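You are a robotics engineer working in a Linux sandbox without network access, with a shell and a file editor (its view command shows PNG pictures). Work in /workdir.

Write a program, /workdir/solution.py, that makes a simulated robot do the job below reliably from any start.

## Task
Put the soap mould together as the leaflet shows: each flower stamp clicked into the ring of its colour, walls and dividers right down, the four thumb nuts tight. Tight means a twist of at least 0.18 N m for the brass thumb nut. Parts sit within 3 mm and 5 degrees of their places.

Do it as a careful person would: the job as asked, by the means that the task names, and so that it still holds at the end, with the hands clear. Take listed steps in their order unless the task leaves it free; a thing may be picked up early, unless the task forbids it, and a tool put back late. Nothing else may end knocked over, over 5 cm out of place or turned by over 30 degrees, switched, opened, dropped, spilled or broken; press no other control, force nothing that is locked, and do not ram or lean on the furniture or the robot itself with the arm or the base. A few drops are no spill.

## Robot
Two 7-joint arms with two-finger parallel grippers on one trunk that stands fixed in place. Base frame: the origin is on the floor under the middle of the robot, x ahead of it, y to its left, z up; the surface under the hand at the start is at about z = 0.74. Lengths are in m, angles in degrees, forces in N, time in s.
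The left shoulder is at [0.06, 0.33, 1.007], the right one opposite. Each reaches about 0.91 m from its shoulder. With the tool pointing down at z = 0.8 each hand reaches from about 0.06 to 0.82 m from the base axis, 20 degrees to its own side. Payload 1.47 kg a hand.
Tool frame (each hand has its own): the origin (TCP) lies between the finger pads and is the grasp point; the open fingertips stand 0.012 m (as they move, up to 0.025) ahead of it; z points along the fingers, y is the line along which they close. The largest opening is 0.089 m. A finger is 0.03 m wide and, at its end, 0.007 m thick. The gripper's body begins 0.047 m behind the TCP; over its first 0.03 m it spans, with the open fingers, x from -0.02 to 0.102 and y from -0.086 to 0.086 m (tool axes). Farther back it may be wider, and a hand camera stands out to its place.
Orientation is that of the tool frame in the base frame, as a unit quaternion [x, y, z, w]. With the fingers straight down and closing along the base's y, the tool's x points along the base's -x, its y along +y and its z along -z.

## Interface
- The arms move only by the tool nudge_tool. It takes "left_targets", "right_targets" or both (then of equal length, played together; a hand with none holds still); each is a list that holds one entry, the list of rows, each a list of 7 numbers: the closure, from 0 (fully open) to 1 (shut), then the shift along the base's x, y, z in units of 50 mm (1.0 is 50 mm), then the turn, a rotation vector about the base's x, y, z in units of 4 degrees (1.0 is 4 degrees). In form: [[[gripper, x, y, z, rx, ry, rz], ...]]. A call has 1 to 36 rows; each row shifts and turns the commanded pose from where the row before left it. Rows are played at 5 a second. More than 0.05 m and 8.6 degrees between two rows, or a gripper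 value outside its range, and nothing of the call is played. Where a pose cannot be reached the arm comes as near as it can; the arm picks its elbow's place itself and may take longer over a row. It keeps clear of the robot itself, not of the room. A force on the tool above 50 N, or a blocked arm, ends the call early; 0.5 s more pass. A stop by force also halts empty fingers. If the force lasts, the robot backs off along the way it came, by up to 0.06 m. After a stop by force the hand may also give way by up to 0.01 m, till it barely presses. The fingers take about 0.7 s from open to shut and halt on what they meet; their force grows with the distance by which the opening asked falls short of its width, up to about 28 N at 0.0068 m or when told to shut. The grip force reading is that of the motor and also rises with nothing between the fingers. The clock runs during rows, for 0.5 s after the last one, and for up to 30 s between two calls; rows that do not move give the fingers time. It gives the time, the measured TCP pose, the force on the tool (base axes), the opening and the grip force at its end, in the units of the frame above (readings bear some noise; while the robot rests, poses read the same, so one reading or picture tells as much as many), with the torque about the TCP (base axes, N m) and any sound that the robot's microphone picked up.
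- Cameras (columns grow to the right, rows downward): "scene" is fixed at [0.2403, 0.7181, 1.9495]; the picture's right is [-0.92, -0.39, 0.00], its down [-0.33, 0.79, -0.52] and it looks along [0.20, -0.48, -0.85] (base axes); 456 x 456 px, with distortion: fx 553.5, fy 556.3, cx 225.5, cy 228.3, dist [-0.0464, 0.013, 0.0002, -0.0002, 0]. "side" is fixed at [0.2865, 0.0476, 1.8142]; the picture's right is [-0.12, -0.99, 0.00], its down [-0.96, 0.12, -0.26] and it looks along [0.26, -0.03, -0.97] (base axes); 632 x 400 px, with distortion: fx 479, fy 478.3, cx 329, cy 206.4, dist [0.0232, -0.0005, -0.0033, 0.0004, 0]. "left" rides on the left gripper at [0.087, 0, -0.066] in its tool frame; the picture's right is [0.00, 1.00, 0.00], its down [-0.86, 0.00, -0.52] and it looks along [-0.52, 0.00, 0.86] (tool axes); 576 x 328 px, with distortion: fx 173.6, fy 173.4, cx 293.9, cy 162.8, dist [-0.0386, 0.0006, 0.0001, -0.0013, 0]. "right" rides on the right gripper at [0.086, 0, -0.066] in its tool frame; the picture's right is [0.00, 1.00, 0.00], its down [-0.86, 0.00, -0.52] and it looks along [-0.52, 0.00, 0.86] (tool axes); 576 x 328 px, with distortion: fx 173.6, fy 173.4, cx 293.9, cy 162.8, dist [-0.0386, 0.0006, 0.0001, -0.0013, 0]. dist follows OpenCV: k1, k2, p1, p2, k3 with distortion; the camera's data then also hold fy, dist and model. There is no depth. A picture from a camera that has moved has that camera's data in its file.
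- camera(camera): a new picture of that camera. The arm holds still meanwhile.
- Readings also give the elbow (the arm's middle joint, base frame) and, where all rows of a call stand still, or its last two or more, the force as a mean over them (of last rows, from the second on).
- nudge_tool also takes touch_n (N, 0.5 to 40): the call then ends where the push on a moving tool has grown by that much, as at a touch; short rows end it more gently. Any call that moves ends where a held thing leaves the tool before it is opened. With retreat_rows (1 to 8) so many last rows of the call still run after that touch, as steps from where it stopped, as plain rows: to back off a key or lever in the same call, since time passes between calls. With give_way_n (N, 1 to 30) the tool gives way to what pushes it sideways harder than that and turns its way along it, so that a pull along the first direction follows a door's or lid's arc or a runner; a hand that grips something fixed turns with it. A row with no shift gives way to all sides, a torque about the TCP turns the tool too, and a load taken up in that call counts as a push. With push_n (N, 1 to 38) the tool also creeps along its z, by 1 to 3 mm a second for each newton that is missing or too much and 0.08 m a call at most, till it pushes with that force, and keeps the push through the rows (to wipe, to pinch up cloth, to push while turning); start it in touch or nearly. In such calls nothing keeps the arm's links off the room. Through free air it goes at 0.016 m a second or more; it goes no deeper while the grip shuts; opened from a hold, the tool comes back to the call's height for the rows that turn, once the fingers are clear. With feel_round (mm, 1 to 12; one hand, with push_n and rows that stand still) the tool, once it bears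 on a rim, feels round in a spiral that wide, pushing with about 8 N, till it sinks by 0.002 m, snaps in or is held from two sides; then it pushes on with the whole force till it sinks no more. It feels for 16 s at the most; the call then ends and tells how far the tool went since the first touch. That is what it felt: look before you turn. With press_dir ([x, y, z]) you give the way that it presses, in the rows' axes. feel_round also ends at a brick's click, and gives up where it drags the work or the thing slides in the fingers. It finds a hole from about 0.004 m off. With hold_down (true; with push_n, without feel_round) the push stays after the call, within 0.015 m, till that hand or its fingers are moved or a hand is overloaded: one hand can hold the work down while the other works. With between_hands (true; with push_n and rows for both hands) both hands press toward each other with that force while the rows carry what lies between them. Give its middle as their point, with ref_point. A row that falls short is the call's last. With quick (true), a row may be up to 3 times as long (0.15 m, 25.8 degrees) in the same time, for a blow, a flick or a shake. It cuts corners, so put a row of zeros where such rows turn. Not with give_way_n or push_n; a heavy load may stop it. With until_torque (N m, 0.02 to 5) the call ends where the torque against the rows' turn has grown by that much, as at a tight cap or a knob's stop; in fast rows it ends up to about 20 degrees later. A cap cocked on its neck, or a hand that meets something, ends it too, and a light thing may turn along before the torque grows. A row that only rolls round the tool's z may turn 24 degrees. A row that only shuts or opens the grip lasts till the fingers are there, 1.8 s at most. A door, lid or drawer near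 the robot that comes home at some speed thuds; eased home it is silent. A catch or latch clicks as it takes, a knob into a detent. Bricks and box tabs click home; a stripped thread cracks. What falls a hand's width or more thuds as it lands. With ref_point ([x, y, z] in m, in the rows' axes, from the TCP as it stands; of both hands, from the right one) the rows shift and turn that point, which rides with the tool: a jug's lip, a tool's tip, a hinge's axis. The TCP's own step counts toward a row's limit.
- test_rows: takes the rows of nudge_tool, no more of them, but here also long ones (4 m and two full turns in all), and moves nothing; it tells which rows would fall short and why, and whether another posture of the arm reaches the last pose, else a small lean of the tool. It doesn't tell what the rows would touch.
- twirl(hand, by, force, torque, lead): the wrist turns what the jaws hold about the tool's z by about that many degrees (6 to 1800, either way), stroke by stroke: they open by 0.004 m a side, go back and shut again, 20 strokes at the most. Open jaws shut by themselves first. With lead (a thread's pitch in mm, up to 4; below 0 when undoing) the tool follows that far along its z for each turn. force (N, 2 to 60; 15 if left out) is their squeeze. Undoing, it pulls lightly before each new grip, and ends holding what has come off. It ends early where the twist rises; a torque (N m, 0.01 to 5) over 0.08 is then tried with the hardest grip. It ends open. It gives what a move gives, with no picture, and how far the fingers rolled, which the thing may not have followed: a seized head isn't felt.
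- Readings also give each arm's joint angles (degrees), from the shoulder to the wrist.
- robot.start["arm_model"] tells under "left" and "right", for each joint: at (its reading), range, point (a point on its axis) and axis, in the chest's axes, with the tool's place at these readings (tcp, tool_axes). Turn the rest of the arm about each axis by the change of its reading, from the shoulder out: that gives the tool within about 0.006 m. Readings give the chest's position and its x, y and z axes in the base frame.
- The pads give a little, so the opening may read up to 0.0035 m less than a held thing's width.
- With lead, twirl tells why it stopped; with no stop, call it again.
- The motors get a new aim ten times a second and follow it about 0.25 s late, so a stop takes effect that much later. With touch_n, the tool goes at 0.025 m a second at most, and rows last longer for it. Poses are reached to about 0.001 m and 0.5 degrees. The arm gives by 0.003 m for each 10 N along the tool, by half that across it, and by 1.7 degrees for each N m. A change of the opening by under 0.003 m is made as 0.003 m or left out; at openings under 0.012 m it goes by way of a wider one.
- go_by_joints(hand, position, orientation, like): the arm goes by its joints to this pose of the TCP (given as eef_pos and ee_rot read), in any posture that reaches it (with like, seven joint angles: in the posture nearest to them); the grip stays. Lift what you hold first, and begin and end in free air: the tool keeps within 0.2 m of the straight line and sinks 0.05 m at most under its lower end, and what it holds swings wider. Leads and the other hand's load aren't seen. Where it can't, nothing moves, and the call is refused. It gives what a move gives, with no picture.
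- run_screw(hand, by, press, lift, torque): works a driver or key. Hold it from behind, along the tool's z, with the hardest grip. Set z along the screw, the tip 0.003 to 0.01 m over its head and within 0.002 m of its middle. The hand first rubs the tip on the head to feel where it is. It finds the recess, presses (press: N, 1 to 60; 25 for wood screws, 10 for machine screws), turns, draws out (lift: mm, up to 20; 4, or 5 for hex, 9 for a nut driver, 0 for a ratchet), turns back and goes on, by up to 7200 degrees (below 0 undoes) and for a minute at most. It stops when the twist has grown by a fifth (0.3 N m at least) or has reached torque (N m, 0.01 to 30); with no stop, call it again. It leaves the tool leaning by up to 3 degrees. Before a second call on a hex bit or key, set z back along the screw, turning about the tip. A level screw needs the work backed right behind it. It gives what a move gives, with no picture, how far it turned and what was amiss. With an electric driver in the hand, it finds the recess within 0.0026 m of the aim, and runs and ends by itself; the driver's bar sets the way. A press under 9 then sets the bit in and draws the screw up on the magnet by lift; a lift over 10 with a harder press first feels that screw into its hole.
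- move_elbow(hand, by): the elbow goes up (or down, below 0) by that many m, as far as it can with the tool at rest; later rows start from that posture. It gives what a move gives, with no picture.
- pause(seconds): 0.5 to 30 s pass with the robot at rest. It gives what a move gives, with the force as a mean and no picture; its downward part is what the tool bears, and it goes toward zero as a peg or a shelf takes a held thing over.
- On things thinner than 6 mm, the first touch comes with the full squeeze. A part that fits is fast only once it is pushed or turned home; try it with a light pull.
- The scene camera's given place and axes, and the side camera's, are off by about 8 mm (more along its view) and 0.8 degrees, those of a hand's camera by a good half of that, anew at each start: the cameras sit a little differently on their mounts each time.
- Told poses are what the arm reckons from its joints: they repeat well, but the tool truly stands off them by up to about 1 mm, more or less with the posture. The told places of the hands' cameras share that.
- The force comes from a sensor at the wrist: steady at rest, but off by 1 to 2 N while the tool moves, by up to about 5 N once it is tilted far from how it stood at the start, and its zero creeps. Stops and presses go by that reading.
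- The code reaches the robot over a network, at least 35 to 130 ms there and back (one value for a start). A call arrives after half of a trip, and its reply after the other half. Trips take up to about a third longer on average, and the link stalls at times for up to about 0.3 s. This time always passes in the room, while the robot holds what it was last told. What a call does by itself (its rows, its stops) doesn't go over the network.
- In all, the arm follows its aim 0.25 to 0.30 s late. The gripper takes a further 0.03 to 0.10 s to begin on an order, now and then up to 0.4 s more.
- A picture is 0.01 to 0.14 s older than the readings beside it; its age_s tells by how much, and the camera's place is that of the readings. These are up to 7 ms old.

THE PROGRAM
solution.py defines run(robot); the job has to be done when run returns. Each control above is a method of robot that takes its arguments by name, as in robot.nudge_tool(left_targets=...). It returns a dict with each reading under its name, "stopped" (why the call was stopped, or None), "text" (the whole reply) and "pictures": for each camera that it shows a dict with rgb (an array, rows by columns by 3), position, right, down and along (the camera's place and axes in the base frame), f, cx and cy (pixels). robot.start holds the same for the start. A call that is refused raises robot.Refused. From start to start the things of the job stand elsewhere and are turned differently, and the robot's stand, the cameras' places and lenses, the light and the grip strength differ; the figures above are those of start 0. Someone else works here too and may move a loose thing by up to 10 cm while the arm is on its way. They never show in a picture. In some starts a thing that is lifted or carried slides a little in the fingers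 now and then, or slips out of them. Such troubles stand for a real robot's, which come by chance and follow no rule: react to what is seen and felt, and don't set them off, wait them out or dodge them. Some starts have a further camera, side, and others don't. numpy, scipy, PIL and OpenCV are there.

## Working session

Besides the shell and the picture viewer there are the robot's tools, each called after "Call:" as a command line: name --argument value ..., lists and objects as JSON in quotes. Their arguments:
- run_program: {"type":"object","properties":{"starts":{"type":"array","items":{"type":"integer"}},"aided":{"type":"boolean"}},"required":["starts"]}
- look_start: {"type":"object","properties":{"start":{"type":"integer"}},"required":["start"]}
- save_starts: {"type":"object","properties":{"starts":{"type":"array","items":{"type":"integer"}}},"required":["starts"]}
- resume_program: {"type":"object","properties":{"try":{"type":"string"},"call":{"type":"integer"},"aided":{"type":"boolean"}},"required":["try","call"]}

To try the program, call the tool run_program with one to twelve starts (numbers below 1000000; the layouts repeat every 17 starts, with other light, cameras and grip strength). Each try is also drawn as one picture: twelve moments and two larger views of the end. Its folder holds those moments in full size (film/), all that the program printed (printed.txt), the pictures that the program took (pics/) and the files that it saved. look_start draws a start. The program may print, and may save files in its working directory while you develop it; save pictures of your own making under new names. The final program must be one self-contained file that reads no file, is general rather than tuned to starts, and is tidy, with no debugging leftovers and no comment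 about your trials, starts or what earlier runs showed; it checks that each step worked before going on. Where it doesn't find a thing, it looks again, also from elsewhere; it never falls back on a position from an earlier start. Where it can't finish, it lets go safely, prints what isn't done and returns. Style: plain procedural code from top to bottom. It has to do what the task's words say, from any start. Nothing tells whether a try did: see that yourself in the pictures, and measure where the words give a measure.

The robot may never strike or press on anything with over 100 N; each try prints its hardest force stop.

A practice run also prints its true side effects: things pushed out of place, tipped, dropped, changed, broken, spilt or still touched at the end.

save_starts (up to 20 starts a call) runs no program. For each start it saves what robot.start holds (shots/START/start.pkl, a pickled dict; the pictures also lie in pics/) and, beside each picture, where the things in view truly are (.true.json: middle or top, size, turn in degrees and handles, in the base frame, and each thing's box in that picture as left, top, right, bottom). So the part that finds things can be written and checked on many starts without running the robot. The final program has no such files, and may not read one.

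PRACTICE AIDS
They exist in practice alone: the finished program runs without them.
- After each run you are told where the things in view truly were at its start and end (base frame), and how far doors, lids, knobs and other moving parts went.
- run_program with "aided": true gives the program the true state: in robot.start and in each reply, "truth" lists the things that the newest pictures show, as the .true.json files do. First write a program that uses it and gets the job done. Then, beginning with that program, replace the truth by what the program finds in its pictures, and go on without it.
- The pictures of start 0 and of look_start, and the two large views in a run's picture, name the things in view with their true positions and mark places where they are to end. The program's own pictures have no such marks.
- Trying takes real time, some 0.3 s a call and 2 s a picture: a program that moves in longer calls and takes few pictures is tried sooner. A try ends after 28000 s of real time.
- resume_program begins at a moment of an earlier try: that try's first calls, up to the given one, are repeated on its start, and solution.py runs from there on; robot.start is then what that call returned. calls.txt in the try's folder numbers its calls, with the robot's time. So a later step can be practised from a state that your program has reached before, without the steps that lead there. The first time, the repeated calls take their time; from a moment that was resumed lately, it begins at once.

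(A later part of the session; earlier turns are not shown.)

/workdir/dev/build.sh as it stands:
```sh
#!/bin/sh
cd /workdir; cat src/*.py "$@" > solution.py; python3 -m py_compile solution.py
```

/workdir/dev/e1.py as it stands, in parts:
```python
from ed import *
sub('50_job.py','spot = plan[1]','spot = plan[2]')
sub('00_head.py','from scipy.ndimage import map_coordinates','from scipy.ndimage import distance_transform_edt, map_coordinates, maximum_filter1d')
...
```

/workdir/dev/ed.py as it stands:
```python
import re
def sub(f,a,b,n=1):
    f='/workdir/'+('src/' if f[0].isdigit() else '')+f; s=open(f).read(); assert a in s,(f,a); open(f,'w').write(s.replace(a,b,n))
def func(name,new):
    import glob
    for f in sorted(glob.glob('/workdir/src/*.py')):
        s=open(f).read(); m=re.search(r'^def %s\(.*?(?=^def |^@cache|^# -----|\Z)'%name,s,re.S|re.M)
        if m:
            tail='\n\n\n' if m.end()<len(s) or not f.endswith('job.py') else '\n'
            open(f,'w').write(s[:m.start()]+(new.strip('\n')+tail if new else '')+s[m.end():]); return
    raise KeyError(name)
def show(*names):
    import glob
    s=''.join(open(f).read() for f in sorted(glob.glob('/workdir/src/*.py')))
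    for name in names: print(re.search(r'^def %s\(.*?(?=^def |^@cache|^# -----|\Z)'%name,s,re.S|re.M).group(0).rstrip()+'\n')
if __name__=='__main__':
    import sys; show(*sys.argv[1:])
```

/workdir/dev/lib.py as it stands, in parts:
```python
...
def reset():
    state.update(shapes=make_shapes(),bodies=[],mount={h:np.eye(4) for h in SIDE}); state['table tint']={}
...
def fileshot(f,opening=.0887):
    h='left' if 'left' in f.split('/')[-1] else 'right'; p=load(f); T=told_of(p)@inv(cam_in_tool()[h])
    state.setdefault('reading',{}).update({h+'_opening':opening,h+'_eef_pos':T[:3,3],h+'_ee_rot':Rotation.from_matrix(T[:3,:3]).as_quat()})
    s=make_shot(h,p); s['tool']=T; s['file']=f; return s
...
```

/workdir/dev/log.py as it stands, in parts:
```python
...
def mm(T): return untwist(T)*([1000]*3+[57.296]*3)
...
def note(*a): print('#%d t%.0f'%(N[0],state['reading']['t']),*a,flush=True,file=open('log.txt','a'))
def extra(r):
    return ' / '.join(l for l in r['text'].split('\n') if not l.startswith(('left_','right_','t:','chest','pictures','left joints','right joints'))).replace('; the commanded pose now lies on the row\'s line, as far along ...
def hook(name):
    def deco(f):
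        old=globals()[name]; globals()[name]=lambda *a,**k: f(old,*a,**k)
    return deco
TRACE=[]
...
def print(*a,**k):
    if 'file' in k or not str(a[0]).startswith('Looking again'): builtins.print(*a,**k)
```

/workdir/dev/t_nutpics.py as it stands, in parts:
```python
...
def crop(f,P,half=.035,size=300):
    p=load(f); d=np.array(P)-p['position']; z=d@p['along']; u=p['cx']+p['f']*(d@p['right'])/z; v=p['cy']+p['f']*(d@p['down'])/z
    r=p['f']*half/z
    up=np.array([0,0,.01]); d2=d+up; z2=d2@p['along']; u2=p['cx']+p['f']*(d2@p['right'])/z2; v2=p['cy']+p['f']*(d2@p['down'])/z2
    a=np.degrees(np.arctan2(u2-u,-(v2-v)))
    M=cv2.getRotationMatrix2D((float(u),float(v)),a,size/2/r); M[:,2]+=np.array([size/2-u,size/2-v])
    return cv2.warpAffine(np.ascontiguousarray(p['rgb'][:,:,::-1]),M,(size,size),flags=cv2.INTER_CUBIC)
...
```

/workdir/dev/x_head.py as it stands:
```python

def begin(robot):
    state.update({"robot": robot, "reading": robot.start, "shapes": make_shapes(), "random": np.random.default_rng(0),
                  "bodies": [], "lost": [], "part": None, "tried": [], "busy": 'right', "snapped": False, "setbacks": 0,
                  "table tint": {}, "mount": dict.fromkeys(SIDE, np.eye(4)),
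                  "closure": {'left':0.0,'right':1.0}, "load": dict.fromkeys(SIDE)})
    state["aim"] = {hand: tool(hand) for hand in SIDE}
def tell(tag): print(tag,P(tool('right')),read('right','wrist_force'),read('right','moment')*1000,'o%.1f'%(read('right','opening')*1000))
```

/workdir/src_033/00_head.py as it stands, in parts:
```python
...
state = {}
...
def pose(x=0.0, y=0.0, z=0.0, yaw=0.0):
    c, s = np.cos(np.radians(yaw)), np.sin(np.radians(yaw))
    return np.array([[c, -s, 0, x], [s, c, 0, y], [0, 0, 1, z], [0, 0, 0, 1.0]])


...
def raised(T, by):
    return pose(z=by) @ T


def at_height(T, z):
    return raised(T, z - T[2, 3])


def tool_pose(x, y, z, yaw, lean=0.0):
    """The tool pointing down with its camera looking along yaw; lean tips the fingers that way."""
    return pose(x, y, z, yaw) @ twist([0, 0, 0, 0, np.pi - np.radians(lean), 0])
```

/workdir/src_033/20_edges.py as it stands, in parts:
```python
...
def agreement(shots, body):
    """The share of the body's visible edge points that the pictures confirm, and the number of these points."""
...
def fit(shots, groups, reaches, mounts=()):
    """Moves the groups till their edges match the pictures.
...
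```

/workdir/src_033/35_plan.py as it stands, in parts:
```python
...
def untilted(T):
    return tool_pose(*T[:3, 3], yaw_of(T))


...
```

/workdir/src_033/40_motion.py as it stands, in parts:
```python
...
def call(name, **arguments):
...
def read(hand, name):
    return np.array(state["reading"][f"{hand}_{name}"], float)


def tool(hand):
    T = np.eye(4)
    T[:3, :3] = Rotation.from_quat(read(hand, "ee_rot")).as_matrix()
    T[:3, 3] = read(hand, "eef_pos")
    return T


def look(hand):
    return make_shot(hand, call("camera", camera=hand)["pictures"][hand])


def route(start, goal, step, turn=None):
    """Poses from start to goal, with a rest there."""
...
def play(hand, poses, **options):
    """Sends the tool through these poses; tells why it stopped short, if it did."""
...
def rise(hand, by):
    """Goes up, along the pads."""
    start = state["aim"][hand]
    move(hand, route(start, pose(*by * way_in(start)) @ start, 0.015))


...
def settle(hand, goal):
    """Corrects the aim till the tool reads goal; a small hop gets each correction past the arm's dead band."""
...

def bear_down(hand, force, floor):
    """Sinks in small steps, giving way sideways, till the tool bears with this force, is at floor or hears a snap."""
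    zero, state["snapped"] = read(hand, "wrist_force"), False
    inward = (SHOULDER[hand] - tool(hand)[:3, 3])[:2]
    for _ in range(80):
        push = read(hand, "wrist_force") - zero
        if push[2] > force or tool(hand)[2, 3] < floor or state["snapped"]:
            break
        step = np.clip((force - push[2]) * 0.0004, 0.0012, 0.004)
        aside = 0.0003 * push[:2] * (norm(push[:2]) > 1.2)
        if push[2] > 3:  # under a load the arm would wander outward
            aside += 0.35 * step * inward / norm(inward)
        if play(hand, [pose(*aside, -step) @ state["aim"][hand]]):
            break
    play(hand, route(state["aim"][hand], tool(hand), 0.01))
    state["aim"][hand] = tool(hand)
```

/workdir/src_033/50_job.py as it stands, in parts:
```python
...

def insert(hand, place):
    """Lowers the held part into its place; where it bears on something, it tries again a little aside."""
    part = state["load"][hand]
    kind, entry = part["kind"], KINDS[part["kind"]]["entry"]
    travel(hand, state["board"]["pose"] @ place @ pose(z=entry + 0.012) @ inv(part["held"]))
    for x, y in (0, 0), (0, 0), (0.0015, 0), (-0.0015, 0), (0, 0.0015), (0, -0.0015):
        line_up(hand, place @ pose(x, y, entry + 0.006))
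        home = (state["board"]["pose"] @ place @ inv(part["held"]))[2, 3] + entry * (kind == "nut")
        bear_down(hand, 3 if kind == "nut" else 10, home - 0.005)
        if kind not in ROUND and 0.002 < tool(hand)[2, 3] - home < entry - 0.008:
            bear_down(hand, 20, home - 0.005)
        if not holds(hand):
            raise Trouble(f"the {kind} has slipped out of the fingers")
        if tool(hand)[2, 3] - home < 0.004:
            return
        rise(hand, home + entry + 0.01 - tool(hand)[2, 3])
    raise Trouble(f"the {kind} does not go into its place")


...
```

Call:
resume_program --try "033_start246" --call 860

```text
start 246: the program ran to its end; ended at 1796 s after 15 calls; force stops 0; side effects: mould nut is still touched; picture: runs/036_start246/film.png
truly, at the start (base frame, m): soap mould board middle [0.679, 0.062, 0.783], turned -175.0 degrees; long side wall middle [0.48, 0.306, 0.762], turned -83.0 degrees; blue end wall middle [0.721, -0.106, 0.762], turned -8.0 degrees; wooden clamp bar middle [0.767, -0.244, 0.746], turned -89.0 degrees; long side wall middle [0.541, 0.406, 0.762], turned 92.0 degrees; blue end wall middle [0.789, -0.17, 0.762], turned 15.0 degrees; wooden clamp bar middle [0.843, -0.354, 0.746], turned -102.0 degrees; long divider with two notches middle [0.646, 0.273, 0.77], turned -77.0 degrees; cross divider with one notch middle [0.703, 0.286, 0.77], turned -77.0 degrees; cross divider with one notch middle [0.759, 0.298, 0.77], turned -77.0 degrees; orange flower stamp middle [0.474, -0.16, 0.747], turned -11.0 degrees; orange flower stamp middle [0.566, -0.371, 0.747], turned 130.0 degrees; purple flower stamp middle [0.479, -0.27, 0.747], turned -151.0 degrees; purple flower stamp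 middle [0.502, -0.052, 0.747], turned -121.0 degrees; green flower stamp middle [0.497, -0.342, 0.747], turned 19.0 degrees; green flower stamp middle [0.551, -0.246, 0.747], turned 119.0 degrees
truly, at the end (base frame, m): soap mould board middle [0.541, 0.033, 0.783], turned -174.0 degrees; long side wall middle [0.549, -0.054, 0.782], turned 5.0 degrees; blue end wall middle [0.454, 0.026, 0.782], turned -85.0 degrees; wooden clamp bar middle [0.643, 0.044, 0.811], turned 6.0 degrees; long side wall middle [0.533, 0.121, 0.782], turned -174.0 degrees; blue end wall middle [0.628, 0.042, 0.782], turned 95.0 degrees; wooden clamp bar middle [0.439, 0.024, 0.811], turned -174.0 degrees; long divider with two notches middle [0.541, 0.033, 0.782], turned 5.0 degrees; cross divider with one notch middle [0.514, 0.031, 0.783], turned -85.0 degrees; cross divider with one notch middle [0.568, 0.036, 0.783], turned -85.0 degrees; orange flower stamp middle [0.592, 0.079, 0.767], turned -8.0 degrees; orange flower stamp middle [0.6, -0.001, 0.767], turned 135.0 degrees; purple flower stamp middle [0.545, -0.006, 0.767], turned 155.0 degrees; purple flower stamp middle [0.537, 0.073, 0.767], turned -70.0 degrees; green flower stamp middle [0.49, -0.012, 0.767], turned 24.0 degrees; green flower stamp middle [0.482, 0.068, 0.767], turned 124.0 degrees
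start (656.9 -44.1 855.4 y-84.7) [ 0.3 -0.6  0.8] [180.  70.  20.] o26.5
6 t1778.5 fingers rolled: 6.0 / strokes: 1 (656.6 -43.6 855.4 y-90.4) [ 0.  -0.6  0.4] [160.  20.  10.] o39.7
10 t1780.8 fingers rolled: 0.0 / strokes: 0 / stopped: the grip shut on nothing (656.8 -44.3 862.9 y-90.4) [-0.2 -0.5  1.1] [160.  10.  30.] o0.0
20 t1786.0 fingers rolled: 20.0 / strokes: 1 (657.2 -44.6 863.2 y-110.4) [ 0.2 -0.3  0.1] [100.  60.  10.] o12.8
30 t1788.6 fingers rolled: 0.0 / strokes: 0 / stopped: the jaws are shut, and hold nothing (657.1 -44.9 863.1 y-110.4) [ 0.  -0.7  0.8] [140. -10.  20.] o0.0
30 t1790.8 fingers rolled: 0.0 / strokes: 0 / stopped: the jaws are shut, and hold nothing (657.1 -44.9 863.1 y-110.4) [ 0.1 -0.5  0.4] [120.  30.  20.] o0.0
60 t1793.1 fingers rolled: 0.0 / strokes: 0 / stopped: the jaws are shut, and hold nothing (657.1 -44.9 863.1 y-110.4) [ 0.1 -0.5  0.3] [110.  20.  20.] o0.0
60 t1795.4 fingers rolled: 0.0 / strokes: 0 / stopped: the jaws are shut, and hold nothing (657.1 -44.9 863.1 y-110.4) [ 0.2 -0.7  0.4] [140.  30.  20.] o0.0
```

```bash
cd /workdir; dev/build.sh; cd dev; cat > t_n3.py <<'E'
from t_nutpics import *
d=sorted(glob.glob('/workdir/runs/*'))[-1]
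fs=sorted(glob.glob(d+'/pics/*.png'),key=lambda f:int(f.split('/')[-1].split('_')[0]))[-15:]
ims=[crop(f,[.657,-.043,.83],.035,280) for f in fs]
while len(ims)%5: ims.append(ims[0]*0)
cv2.imwrite('v.png',np.vstack([np.hstack(ims[i:i+5]) for i in range(0,len(ims),5)]))
E
python3 t_n3.py
```

```text
(no output)
```

View /workdir/dev/v.png

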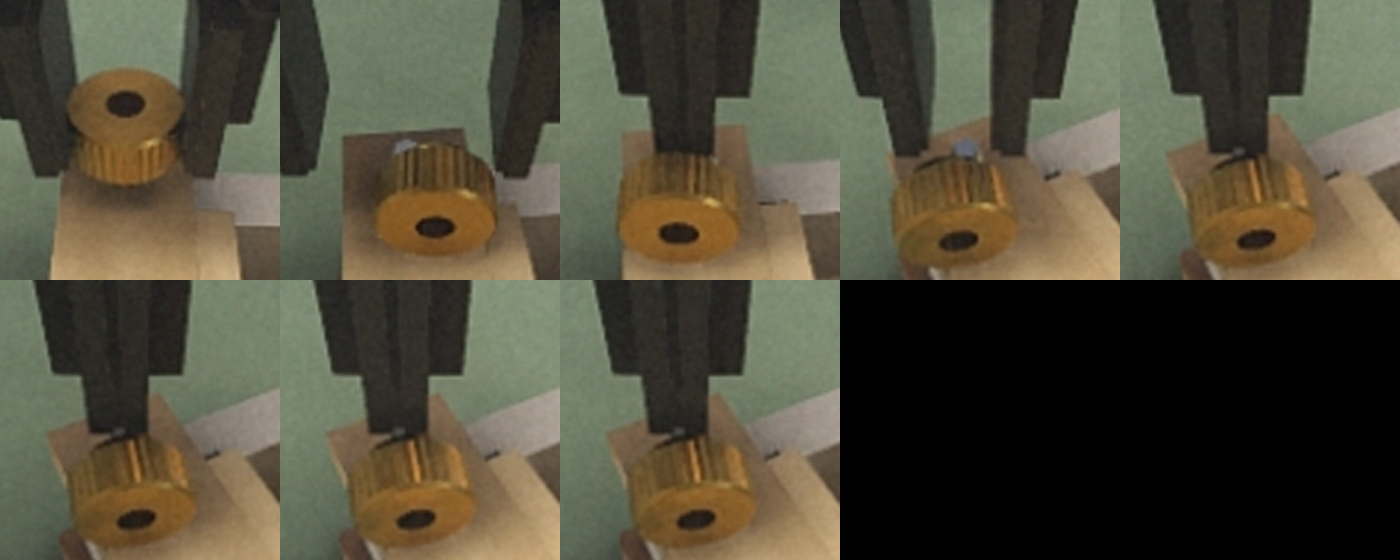

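```bash
cd /workdir/dev; cat > t_n4.py <<'E'
from t_nutpics import *
reset(); state['table tint']={}
for f in ['/workdir/runs/033_start246/pics/882_right.png','/workdir/runs/033_start246/pics/909_right.png','/workdir/runs/034_start246/pics/925_right.png']:
    s=fileshot(f,.0265); T=s['tool']; held=inv(tool_pose(0,0,.029,0)); p=dict(kind='nut',colour='yellow orange',pose=T@held); state['bodies']=[p]; res=[]
    for x in (-.003,0,.003,.006):
        p['pose']=T@pose(x)@held; fit([s],[([p],T,(3,2,1,.3,.3,.01))],(6,3,2,2)); res.append((agreement([s],p)[0],tuple(mm(inv(T)@p['pose']@inv(held))[:3].round(1))))
    print(f[-24:],max(res))
E
OMP_NUM_THREADS=1 python3 t_n4.py
python3 - <<'E'
from ed import *
sub('50_job.py','''def insert(hand, place):
    """Lowers the held part into its place; where it bears on something, it tries again a little aside."""''','''def withstands_pull(hand, zero):
    """Whether the held part stays down under a light pull; zero is the force that was read in free air."""
    for _ in range(4):
        play(hand, [raised(state["aim"][hand], 0.0012)])
        if (zero - read(hand, "wrist_force"))[2] > 2.5:
            relax(hand)
            return True
    return False


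def insert(hand, place):
    """Lowers the held part into its place; where it misses that, it tries again, also a little aside."""''')
sub('50_job.py','''        bear_down(hand, 3 if kind == "nut" else 10, home - 0.005)
''','''        zero = read(hand, "wrist_force")
        bear_down(hand, 3 if kind == "nut" else 10, home - 0.005)
''')
sub('50_job.py','''        if tool(hand)[2, 3] - home < 0.004:
''','''        if withstands_pull(hand, zero) if kind == "nut" else tool(hand)[2, 3] - home < 0.004:
''')
sub('40_motion.py','''            break
    play(hand, route(state["aim"][hand], tool(hand), 0.01))
    state["aim"][hand] = tool(hand)
''','''            break
    relax(hand)
''')
sub('40_motion.py','''def bear_down(hand, force, floor):''','''def relax(hand):
    """Takes the aim to where the tool is, so that it neither pushes nor pulls."""
    play(hand, route(state["aim"][hand], tool(hand), 0.01))
    state["aim"][hand] = tool(hand)


def bear_down(hand, force, floor):''')
E
cd /workdir; cat >> dev/log.py <<'E'
@hook('withstands_pull')
def _(old,h,z):
    TRACE.clear(); r=old(h,z); T=np.array(TRACE); T[:,1:]-=z
    note('   pull',r,' '.join('%.1f:%.1f'%(a,d) for a,b,c,d in T)); return r
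E
cat > dev/x_nut.py <<'E'
def run(robot):
    begin(robot); h='right'
    T=untilted(tool(h)); zero=np.array([0,-.5,.2])
    print(withstands_pull(h,zero)); tell('')
    rise(h,0.004); settle(h,at_height(pose(-.0003,-.003)@T,0.861)); zero=read(h,'wrist_force')
    bear_down(h,3,0.85); tell('down'); look(h)
    for i in range(3):
        print(withstands_pull(h,zero)); tell(''); look(h)
    for by in (6,60,1800,1800,1800):
        r=call("twirl", hand=h, by=by, force=15, torque=0.25, lead=1.25)
        tell('%d t%.1f '%(by,r['t'])+extra(r)); look(h)
E
dev/build.sh dev/log.py dev/x_head.py dev/x_nut.py
```

```text
rt246/pics/882_right.png (np.float64(0.9714285714285714), (np.float64(2.4), np.float64(3.7), np.float64(-3.0)))
rt246/pics/909_right.png (np.float64(0.8333333333333334), (np.float64(3.0), np.float64(3.6), np.float64(-3.0)))
rt246/pics/925_right.png (np.float64(0.8611111111111112), (np.float64(2.2), np.float64(3.8), np.float64(-0.4)))
```

Call:
resume_program --try "033_start246" --call 860

```text
start 246: the program ran to its end; ended at 1817 s after 44 calls; force stops 0; side effects: none; picture: runs/037_start246/film.png
truly, at the start (base frame, m): soap mould board middle [0.679, 0.062, 0.783], turned -175.0 degrees; long side wall middle [0.48, 0.306, 0.762], turned -83.0 degrees; blue end wall middle [0.721, -0.106, 0.762], turned -8.0 degrees; wooden clamp bar middle [0.767, -0.244, 0.746], turned -89.0 degrees; long side wall middle [0.541, 0.406, 0.762], turned 92.0 degrees; blue end wall middle [0.789, -0.17, 0.762], turned 15.0 degrees; wooden clamp bar middle [0.843, -0.354, 0.746], turned -102.0 degrees; long divider with two notches middle [0.646, 0.273, 0.77], turned -77.0 degrees; cross divider with one notch middle [0.703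, 0.286, 0.77], turned -77.0 degrees; cross divider with one notch middle [0.759, 0.298, 0.77], turned -77.0 degrees; orange flower stamp middle [0.474, -0.16, 0.747], turned -11.0 degrees; orange flower stamp middle [0.566, -0.371, 0.747], turned 130.0 degrees; purple flower stamp middle [0.479, -0.27, 0.747], turned -151.0 degrees; purple flower stamp middle [0.502, -0.052, 0.747], turned -121.0 degrees; green flower stamp middle [0.497, -0.342, 0.747], turned 19.0 degrees; green flower stamp middle [0.551, -0.246, 0.747], turned 119.0 degrees
truly, at the end (base frame, m): soap mould board middle [0.541, 0.033, 0.783], turned -174.0 degrees; long side wall middle [0.549, -0.054, 0.782], turned 5.0 degrees; blue end wall middle [0.454, 0.025, 0.782], turned -85.0 degrees; wooden clamp bar middle [0.643, 0.043, 0.811], turned 6.0 degrees; long side wall middle [0.533, 0.121, 0.782], turned -175.0 degrees; blue end wall middle [0.628, 0.042, 0.782], turned 95.0 degrees; wooden clamp bar middle [0.438, 0.024, 0.811], turned -175.0 degrees; long divider with two notches middle [0.541, 0.033, 0.782], turned 5.0 degrees; cross divider with one notch middle [0.514, 0.031, 0.783], turned -85.0 degrees; cross divider with one notch middle [0.568, 0.035, 0.783], turned -85.0 degrees; orange flower stamp middle [0.592, 0.078, 0.767], turned -8.0 degrees; orange flower stamp middle [0.599, -0.001, 0.767], turned 135.0 degrees; purple flower stamp middle [0.545, -0.007, 0.767], turned 155.0 degrees; purple flower stamp middle [0.537, 0.073, 0.767], turned -70.0 degrees; green flower stamp middle [0.49, -0.012, 0.767], turned 24.0 degrees; green flower stamp middle [0.482, 0.068, 0.767], turned 124.0 degrees
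False
 (657.0 -43.8 860.3 y-84.6) [-0.1 -0.3 -0.2] [100.  20.  20.] o26.5
down (656.7 -46.6 853.4 y-84.9) [ 0.7 -0.6  0.8] [190.  70.   0.] o26.5
False
 (656.6 -46.6 858.1 y-84.8) [-0.1 -0.7 -0.6] [150.  20.  10.] o26.5
False
 (656.8 -46.3 863.5 y-84.8) [ 0.2 -0.3 -0.2] [80. 70. 30.] o26.5
False
 (656.9 -46.5 867.7 y-84.8) [ 0.  -0.5 -0.3] [120.  30.  20.] o26.5
6 t1807.1 fingers rolled: 6.0 / strokes: 1 (656.9 -46.6 867.3 y-90.6) [ 0.4 -0.4  0.3] [120.  70.  30.] o39.7
60 t1809.7 fingers rolled: 0.0 / strokes: 0 / stopped: the jaws are shut, and hold nothing (656.9 -46.5 867.4 y-90.6) [ 0.4 -0.4  0.2] [120.  80.  20.] o0.0
1800 t1811.9 fingers rolled: 0.0 / strokes: 0 / stopped: the jaws are shut, and hold nothing (656.9 -46.6 867.4 y-90.6) [ 0.6 -0.6  0.1] [150. 100.  20.] o0.0
1800 t1814.2 fingers rolled: 0.0 / strokes: 0 / stopped: the jaws are shut, and hold nothing (656.9 -46.5 867.4 y-90.6) [ 0.4 -0.5  0.2] [120.  80.  20.] o0.0
1800 t1816.5 fingers rolled: 0.0 / strokes: 0 / stopped: the jaws are shut, and hold nothing (656.9 -46.5 867.4 y-90.6) [ 0.3 -0.6  0.2] [140.  70.  20.] o0.0
```

```bash
cd /workdir; dev/build.sh; cat runs/037*/log.txt | cut -c1-220; cd dev; python3 t_n3.py
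```

```text
#4 t1777    pull False 856.1:-0.4 857.8:-0.2 858.8:-0.5 860.3:-0.4
#18 t1791    bear 3 floor850.0 end (656.7 -46.6 853.4 y-84.9) side1.6 n9 859.2:-0 858.0:-0 856.9:-0 855.6:-0 854.7:0 853.4:0 853.4:2 853.4:4 853.4:1
#23 t1795    pull False 853.4:-1.4 855.3:-0.2 856.7:0.1 858.1:-0.2
#28 t1799    pull False 859.5:-0.3 860.5:-0.1 861.8:-0.1 863.5:0.2
#33 t1802    pull False 864.0:0.2 865.5:0.3 866.7:0.0 867.7:0.1
#35 t1807    ! twirl (656.9 -46.6 867.3 y-90.6) o39.7 fingers rolled: 6.0 / strokes: 1
#37 t1810    ! twirl (656.9 -46.5 867.4 y-90.6) o0.0 fingers rolled: 0.0 / strokes: 0 / stopped: the jaws are shut, and hold nothing
#39 t1812    ! twirl (656.9 -46.6 867.4 y-90.6) o0.0 fingers rolled: 0.0 / strokes: 0 / stopped: the jaws are shut, and hold nothing
#41 t1814    ! twirl (656.9 -46.5 867.4 y-90.6) o0.0 fingers rolled: 0.0 / strokes: 0 / stopped: the jaws are shut, and hold nothing
#43 t1816    ! twirl (656.9 -46.5 867.4 y-90.6) o0.0 fingers rolled: 0.0 / strokes: 0 / stopped: the jaws are shut, and hold nothing
```

View /workdir/dev/v.png

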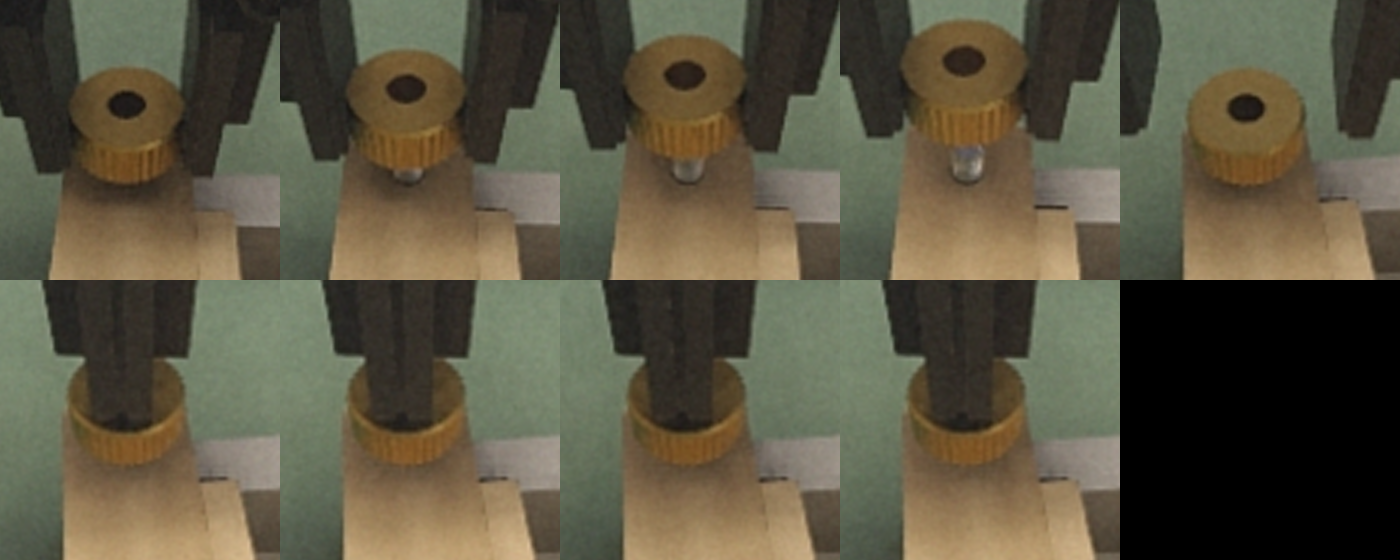

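```bash
cd /workdir; python3 dev/ed.py strain plan_fitting; cat > dev/x_nut.py <<'E'
def turn_on(h,a):
    T=state['aim'][h]; play(h,route(T,T@pose(0,0,.00125*a/360,a),.01)); tell('turned %d'%a)
def run(robot):
    begin(robot); h='right'
    T=untilted(tool(h)); zero=np.array([0,-.5,.2])
    rise(h,0.004)
    for a in (10,20,45,90):
        settle(h,at_height(pose(-.0003,-.0026)@T,0.859)); zero=read(h,'wrist_force')
        bear_down(h,3,0.85); tell('down'); turn_on(h,a); look(h)
        ok=withstands_pull(h,zero); tell(str(ok)); look(h)
        if ok: break
    for by in (6,60,1800,1800,1800):
        r=call("twirl", hand=h, by=by, force=15, torque=0.25, lead=1.25)
        tell('%d t%.1f '%(by,r['t'])+extra(r)); look(h)
E
dev/build.sh dev/log.py dev/x_head.py dev/x_nut.py
```

```text
def strain(hand, T):
    """How awkward it is for this arm to work at T; infinite where it can't."""
    far = stretch(hand, T)
    if not 0.25 + 0.15 * T[2, 2] < far < EASY_REACH or T[1, 3] * SIDE[hand] < -0.2:
        return np.inf
    x, y, z = forearm(hand, T)
    spare = min(np.degrees(np.arctan2(abs(y), -x)), abs(wrap(yaw_of(T) - bearing(hand, T))))  # of the last joint
    if spare < 12 or z > np.cos(np.radians(15)):
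        return np.inf
    return max(0, 50 - spare) / 25 + max(0, far - 0.55, 0.22 - far) * 10 + max(0, -0.17 - T[1, 3] * SIDE[hand]) * 60

def plan_fitting(part, place, ways):
    """The best of these ways to take the part and put it in that place: (cost, way, place)."""
    kind, plans = part["kind"], [(np.inf,)]
    turns = range(0, 360, 45) if kind == "nut" else (0,) if kind in ONE_WAY else (0, 180)
    for way, turn in product(ways, turns):
        turned = place @ pose(yaw=turn - (yaw_of(way["grip"]) if kind in ROUND else 0))
        start, T = part["pose"] @ way["grip"], state["board"]["pose"] @ turned @ inv(way["held"])
        cost = way["cost"] + strain(way["hand"], raised(T, KINDS[kind]["entry"])) + 0.3 * (way["hand"] != state["busy"])
        cost += abs(wrap(yaw_of(T) - yaw_of(start))) / 300 + 10 * norm((T - start)[:2, 3]) ** 2
        plans.append((cost, way, turned))
    return min(plans, key=lambda plan: plan[0])
```

Call:
resume_program --try "033_start246" --call 860

```text
start 246: the program ran to its end; ended at 1949 s after 29 calls; force stops 0; side effects: none; picture: runs/038_start246/film.png
truly, at the start (base frame, m): soap mould board middle [0.679, 0.062, 0.783], turned -175.0 degrees; long side wall middle [0.48, 0.306, 0.762], turned -83.0 degrees; blue end wall middle [0.721, -0.106, 0.762], turned -8.0 degrees; wooden clamp bar middle [0.767, -0.244, 0.746], turned -89.0 degrees; long side wall middle [0.541, 0.406, 0.762], turned 92.0 degrees; blue end wall middle [0.789, -0.17, 0.762], turned 15.0 degrees; wooden clamp bar middle [0.843, -0.354, 0.746], turned -102.0 degrees; long divider with two notches middle [0.646, 0.273, 0.77], turned -77.0 degrees; cross divider with one notch middle [0.703, 0.286, 0.77],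 turned -77.0 degrees; cross divider with one notch middle [0.759, 0.298, 0.77], turned -77.0 degrees; orange flower stamp middle [0.474, -0.16, 0.747], turned -11.0 degrees; orange flower stamp middle [0.566, -0.371, 0.747], turned 130.0 degrees; purple flower stamp middle [0.479, -0.27, 0.747], turned -151.0 degrees; purple flower stamp middle [0.502, -0.052, 0.747], turned -121.0 degrees; green flower stamp middle [0.497, -0.342, 0.747], turned 19.0 degrees; green flower stamp middle [0.551, -0.246, 0.747], turned 119.0 degrees
truly, at the end (base frame, m): soap mould board middle [0.541, 0.033, 0.783], turned -175.0 degrees; long side wall middle [0.549, -0.054, 0.782], turned 5.0 degrees; blue end wall middle [0.454, 0.025, 0.782], turned -85.0 degrees; wooden clamp bar middle [0.643, 0.043, 0.811], turned 6.0 degrees; long side wall middle [0.533, 0.121, 0.782], turned -175.0 degrees; blue end wall middle [0.627, 0.041, 0.782], turned 95.0 degrees; wooden clamp bar middle [0.438, 0.024, 0.811], turned -175.0 degrees; long divider with two notches middle [0.541, 0.033, 0.782], turned 5.0 degrees; cross divider with one notch middle [0.513, 0.031, 0.783], turned -85.0 degrees; cross divider with one notch middle [0.568, 0.035, 0.783], turned -85.0 degrees; orange flower stamp middle [0.592, 0.078, 0.767], turned -8.0 degrees; orange flower stamp middle [0.599, -0.001, 0.767], turned 135.0 degrees; purple flower stamp middle [0.545, -0.007, 0.767], turned 155.0 degrees; purple flower stamp middle [0.537, 0.073, 0.767], turned -70.0 degrees; green flower stamp middle [0.49, -0.012, 0.767], turned 23.0 degrees; green flower stamp middle [0.482, 0.068, 0.767], turned 124.0 degrees
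down (657.0 -47.0 853.5 y-84.7) [ 0.4 -0.5  0.7] [120.  20.   0.] o26.5
turned 10 (656.5 -47.1 853.4 y-94.6) [-3.7  0.   1.3] [170.  10.  40.] o26.5
True (656.3 -47.2 853.6 y-94.8) [ 0.1  1.9 -2. ] [210.  30.  10.] o26.5
6 t1795.9 fingers rolled: 6.0 / strokes: 1 (656.9 -48.0 853.7 y-100.7) [ 0.1 -0.6  0.2] [140.  40.  20.] o39.7
60 t1802.2 fingers rolled: 60.0 / strokes: 1 (652.9 -46.0 853.9 y-160.7) [-0.1 -0.6  0.2] [150.  10.  20.] o39.7
1800 t1865.6 fingers rolled: 1070.0 / strokes: 7 (657.1 -43.3 849.6 y28.8) [ 0.1 -0.5  0.4] [130.  40.  10.] o39.7
1800 t1925.7 fingers rolled: 890.0 / strokes: 6 (656.5 -43.1 847.0 y38.8) [ 0.  -0.1  0.4] [70. 30. 30.] o39.7
1800 t1949.3 fingers rolled: 131.0 / strokes: 3 / stopped: the twist at the wrist rose to the torque asked for (656.0 -43.2 846.7 y138.5) [ 0.3 -0.1  0.1] [90. 70. 20.] o39.7
```

```bash
cd /workdir; cp solution_033.py.bak solution.py; cat runs/038*/log.txt | cut -c1-220; cd dev; python3 t_n3.py
```

```text
#13 t1787    bear 3 floor850.0 end (657.0 -47.0 853.5 y-84.7) side2.4 n8 858.0:0 856.7:0 855.4:1 853.5:-0 853.5:0 853.5:2 853.5:6 853.5:1
#18 t1791    pull True 853.5:-1.7 853.5:-3.5 853.6:-1.6
#20 t1796    ! twirl (656.9 -48.0 853.7 y-100.7) o39.7 fingers rolled: 6.0 / strokes: 1
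#22 t1802    ! twirl (652.9 -46.0 853.9 y-160.7) o39.7 fingers rolled: 60.0 / strokes: 1
#24 t1866    ! twirl (657.1 -43.3 849.6 y28.8) o39.7 fingers rolled: 1070.0 / strokes: 7
#26 t1926    ! twirl (656.5 -43.1 847.0 y38.8) o39.7 fingers rolled: 890.0 / strokes: 6
#28 t1949    ! twirl (656.0 -43.2 846.7 y138.5) o39.7 fingers rolled: 131.0 / strokes: 3 / stopped: the twist at the wrist rose to the torque asked for
```

View /workdir/dev/v.png

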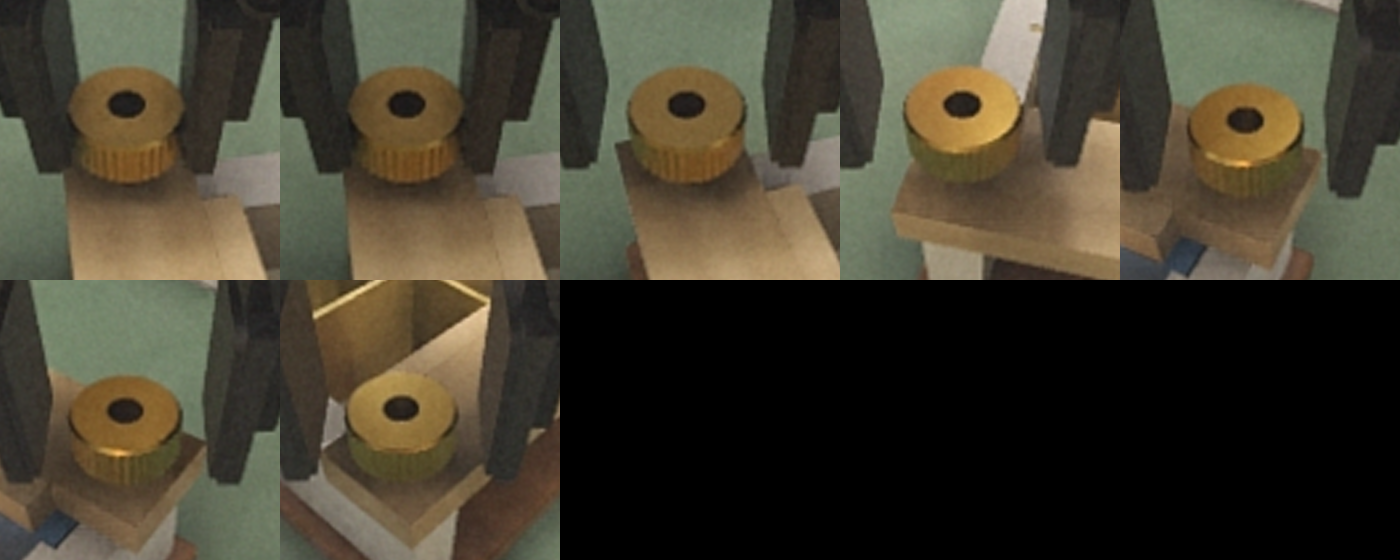

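```bash
cd /workdir/dev; python3 - <<'E'
from ed import *
func('withstands_pull','''def start_thread(hand, zero):
    """Turns the nut a little and tells whether it then stands a light pull; zero is the force read in free air."""
    seat = state["aim"][hand]
    play(hand, route(seat, seat @ pose(yaw=15), 0.01))
    for _ in range(5):
        play(hand, [raised(state["aim"][hand], 0.0012)])
        if (zero - read(hand, "wrist_force"))[2] > 3.5:
            relax(hand)
            return True
    return False
''')
sub('50_job.py','if withstands_pull(hand, zero) if','if start_thread(hand, zero) if')
E
sed -i "s/@hook('withstands_pull')/@hook('start_thread')/" log.py
cat > x_off.py <<'E'
NUTS=[]
@hook('line_up')
def _(old,h,over):
    p=state['load'][h]
    if p['kind']=='nut' and all(q is not p for q in NUTS):
        NUTS.append(p); d=[(.0035,0),(0,.002),(-.002,-.002),(0,-.006)][len(NUTS)-1]; note('== OFF',d); over=over@pose(*d)
    return old(h,over)
E
cd ..; python3 dev/ed.py start_thread insert relax; dev/build.sh dev/log.py dev/x_off.py
```

```text
def start_thread(hand, zero):
    """Turns the nut a little and tells whether it then stands a light pull; zero is the force read in free air."""
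    seat = state["aim"][hand]
    play(hand, route(seat, seat @ pose(yaw=15), 0.01))
    for _ in range(5):
        play(hand, [raised(state["aim"][hand], 0.0012)])
        if (zero - read(hand, "wrist_force"))[2] > 3.5:
            relax(hand)
            return True
    return False

def insert(hand, place):
    """Lowers the held part into its place; where it misses that, it tries again, also a little aside."""
    part = state["load"][hand]
    kind, entry = part["kind"], KINDS[part["kind"]]["entry"]
    travel(hand, state["board"]["pose"] @ place @ pose(z=entry + 0.012) @ inv(part["held"]))
    for x, y in (0, 0), (0, 0), (0.0015, 0), (-0.0015, 0), (0, 0.0015), (0, -0.0015):
        line_up(hand, place @ pose(x, y, entry + 0.006))
        home = (state["board"]["pose"] @ place @ inv(part["held"]))[2, 3] + entry * (kind == "nut")
        zero = read(hand, "wrist_force")
        bear_down(hand, 3 if kind == "nut" else 10, home - 0.005)
        if kind not in ROUND and 0.002 < tool(hand)[2, 3] - home < entry - 0.008:
            bear_down(hand, 20, home - 0.005)
        if not holds(hand):
            raise Trouble(f"the {kind} has slipped out of the fingers")
        if start_thread(hand, zero) if kind == "nut" else tool(hand)[2, 3] - home < 0.004:
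            return
        rise(hand, home + entry + 0.01 - tool(hand)[2, 3])
    raise Trouble(f"the {kind} does not go into its place")

def relax(hand):
    """Takes the aim to where the tool is, so that it neither pushes nor pulls."""
    play(hand, route(state["aim"][hand], tool(hand), 0.01))
    state["aim"][hand] = tool(hand)
```

Call:
run_program --starts '[256,263]'

```text
start 256: the program ran to its end; ended at 1961 s after 891 calls; force stops 0; side effects: none; picture: runs/039_start256/film.png
truly, at the start (base frame, m): soap mould board middle [0.588, 0.071, 0.783], turned -83.0 degrees; long side wall middle [0.349, 0.343, 0.762], turned -99.0 degrees; blue end wall middle [0.586, -0.117, 0.762], turned 16.0 degrees; wooden clamp bar middle [0.638, -0.323, 0.746], turned -81.0 degrees; long side wall middle [0.435, 0.364, 0.762], turned -73.0 degrees; blue end wall middle [0.588, -0.228, 0.762], turned 26.0 degrees; wooden clamp bar middle [0.716, -0.429, 0.746], turned 95.0 degrees; long divider with two notches middle [0.571, 0.346, 0.77], turned -107.0 degrees; cross divider with one notch middle [0.626, 0.329, 0.77], turned -107.0 degrees; cross divider with one notch middle [0.682, 0.312, 0.77], turned -107.0 degrees; orange flower stamp middle [0.377, -0.105, 0.747], turned -85.0 degrees; orange flower stamp middle [0.464, -0.266, 0.747], turned -76.0 degrees; purple flower stamp middle [0.375, -0.193, 0.747], turned -100.0 degrees; purple flower stamp middle [0.459, -0.112, 0.747], turned -39.0 degrees; green flower stamp middle [0.377, -0.35, 0.747], turned 103.0 degrees; green flower stamp middle [0.444, -0.178, 0.747], turned -117.0 degrees
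truly, at the end (base frame, m): soap mould board middle [0.569, 0.053, 0.783], turned -83.0 degrees; long side wall middle [0.482, 0.042, 0.782], turned -83.0 degrees; blue end wall middle [0.558, 0.14, 0.782], turned -173.0 degrees; wooden clamp bar middle [0.581, -0.049, 0.811], turned -83.0 degrees; long side wall middle [0.656, 0.064, 0.782], turned 97.0 degrees; blue end wall middle [0.581, -0.033, 0.782], turned 7.0 degrees; wooden clamp bar middle [0.556, 0.156, 0.811], turned 97.0 degrees; long divider with two notches middle [0.569, 0.053, 0.782], turned -82.0 degrees; cross divider with one notch middle [0.566, 0.081, 0.783], turned 7.0 degrees; cross divider with one notch middle [0.573, 0.026, 0.783], turned 7.0 degrees; orange flower stamp middle [0.602, 0.113, 0.767], turned -93.0 degrees; orange flower stamp middle [0.522, 0.103, 0.767], turned -114.0 degrees; purple flower stamp middle [0.529, 0.048, 0.767], turned -107.0 degrees; purple flower stamp middle [0.608, 0.058, 0.767], turned -76.0 degrees; green flower stamp middle [0.536, -0.006, 0.767], turned 98.0 degrees; green flower stamp middle [0.615, 0.004, 0.767], turned -123.0 degrees
The mould is assembled.

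start 263: the program ran to its end; ended at 1882 s after 913 calls; force stops 0; side effects: none; picture: runs/039_start263/film.png
truly, at the start (base frame, m): soap mould board middle [0.679, 0.062, 0.783], turned -175.0 degrees; long side wall middle [0.48, 0.306, 0.762], turned -83.0 degrees; blue end wall middle [0.721, -0.106, 0.762], turned -8.0 degrees; wooden clamp bar middle [0.767, -0.244, 0.746], turned -89.0 degrees; long side wall middle [0.541, 0.406, 0.762], turned 92.0 degrees; blue end wall middle [0.789, -0.17, 0.762], turned 15.0 degrees; wooden clamp bar middle [0.843, -0.354, 0.746], turned -102.0 degrees; long divider with two notches middle [0.646, 0.273, 0.77], turned -77.0 degrees; cross divider with one notch middle [0.703, 0.286, 0.77], turned -77.0 degrees; cross divider with one notch middle [0.759, 0.298, 0.77], turned -77.0 degrees; orange flower stamp middle [0.474, -0.16, 0.747], turned -11.0 degrees; orange flower stamp middle [0.566, -0.371, 0.747], turned 130.0 degrees; purple flower stamp middle [0.479, -0.27, 0.747], turned -151.0 degrees; purple flower stamp middle [0.502, -0.052, 0.747], turned -121.0 degrees; green flower stamp middle [0.497, -0.342, 0.747], turned 19.0 degrees; green flower stamp middle [0.551, -0.246, 0.747], turned 119.0 degrees
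truly, at the end (base frame, m): soap mould board middle [0.54, 0.033, 0.783], turned -175.0 degrees; long side wall middle [0.548, -0.054, 0.782], turned 5.0 degrees; blue end wall middle [0.453, 0.025, 0.782], turned -85.0 degrees; wooden clamp bar middle [0.642, 0.043, 0.811], turned 5.0 degrees; long side wall middle [0.532, 0.12, 0.782], turned -175.0 degrees; blue end wall middle [0.627, 0.04, 0.782], turned 95.0 degrees; wooden clamp bar middle [0.438, 0.024, 0.811], turned -175.0 degrees; long divider with two notches middle [0.54, 0.033, 0.782], turned 5.0 degrees; cross divider with one notch middle [0.512, 0.03, 0.783], turned -85.0 degrees; cross divider with one notch middle [0.567, 0.036, 0.783], turned -85.0 degrees; orange flower stamp middle [0.591, 0.078, 0.767], turned -6.0 degrees; orange flower stamp middle [0.598, -0.002, 0.767], turned 135.0 degrees; purple flower stamp middle [0.543, -0.007, 0.767], turned -145.0 degrees; purple flower stamp middle [0.536, 0.073, 0.767], turned -177.0 degrees; green flower stamp middle [0.488, -0.012, 0.767], turned 24.0 degrees; green flower stamp middle [0.481, 0.068, 0.767], turned 124.0 degrees
The mould is assembled.
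```

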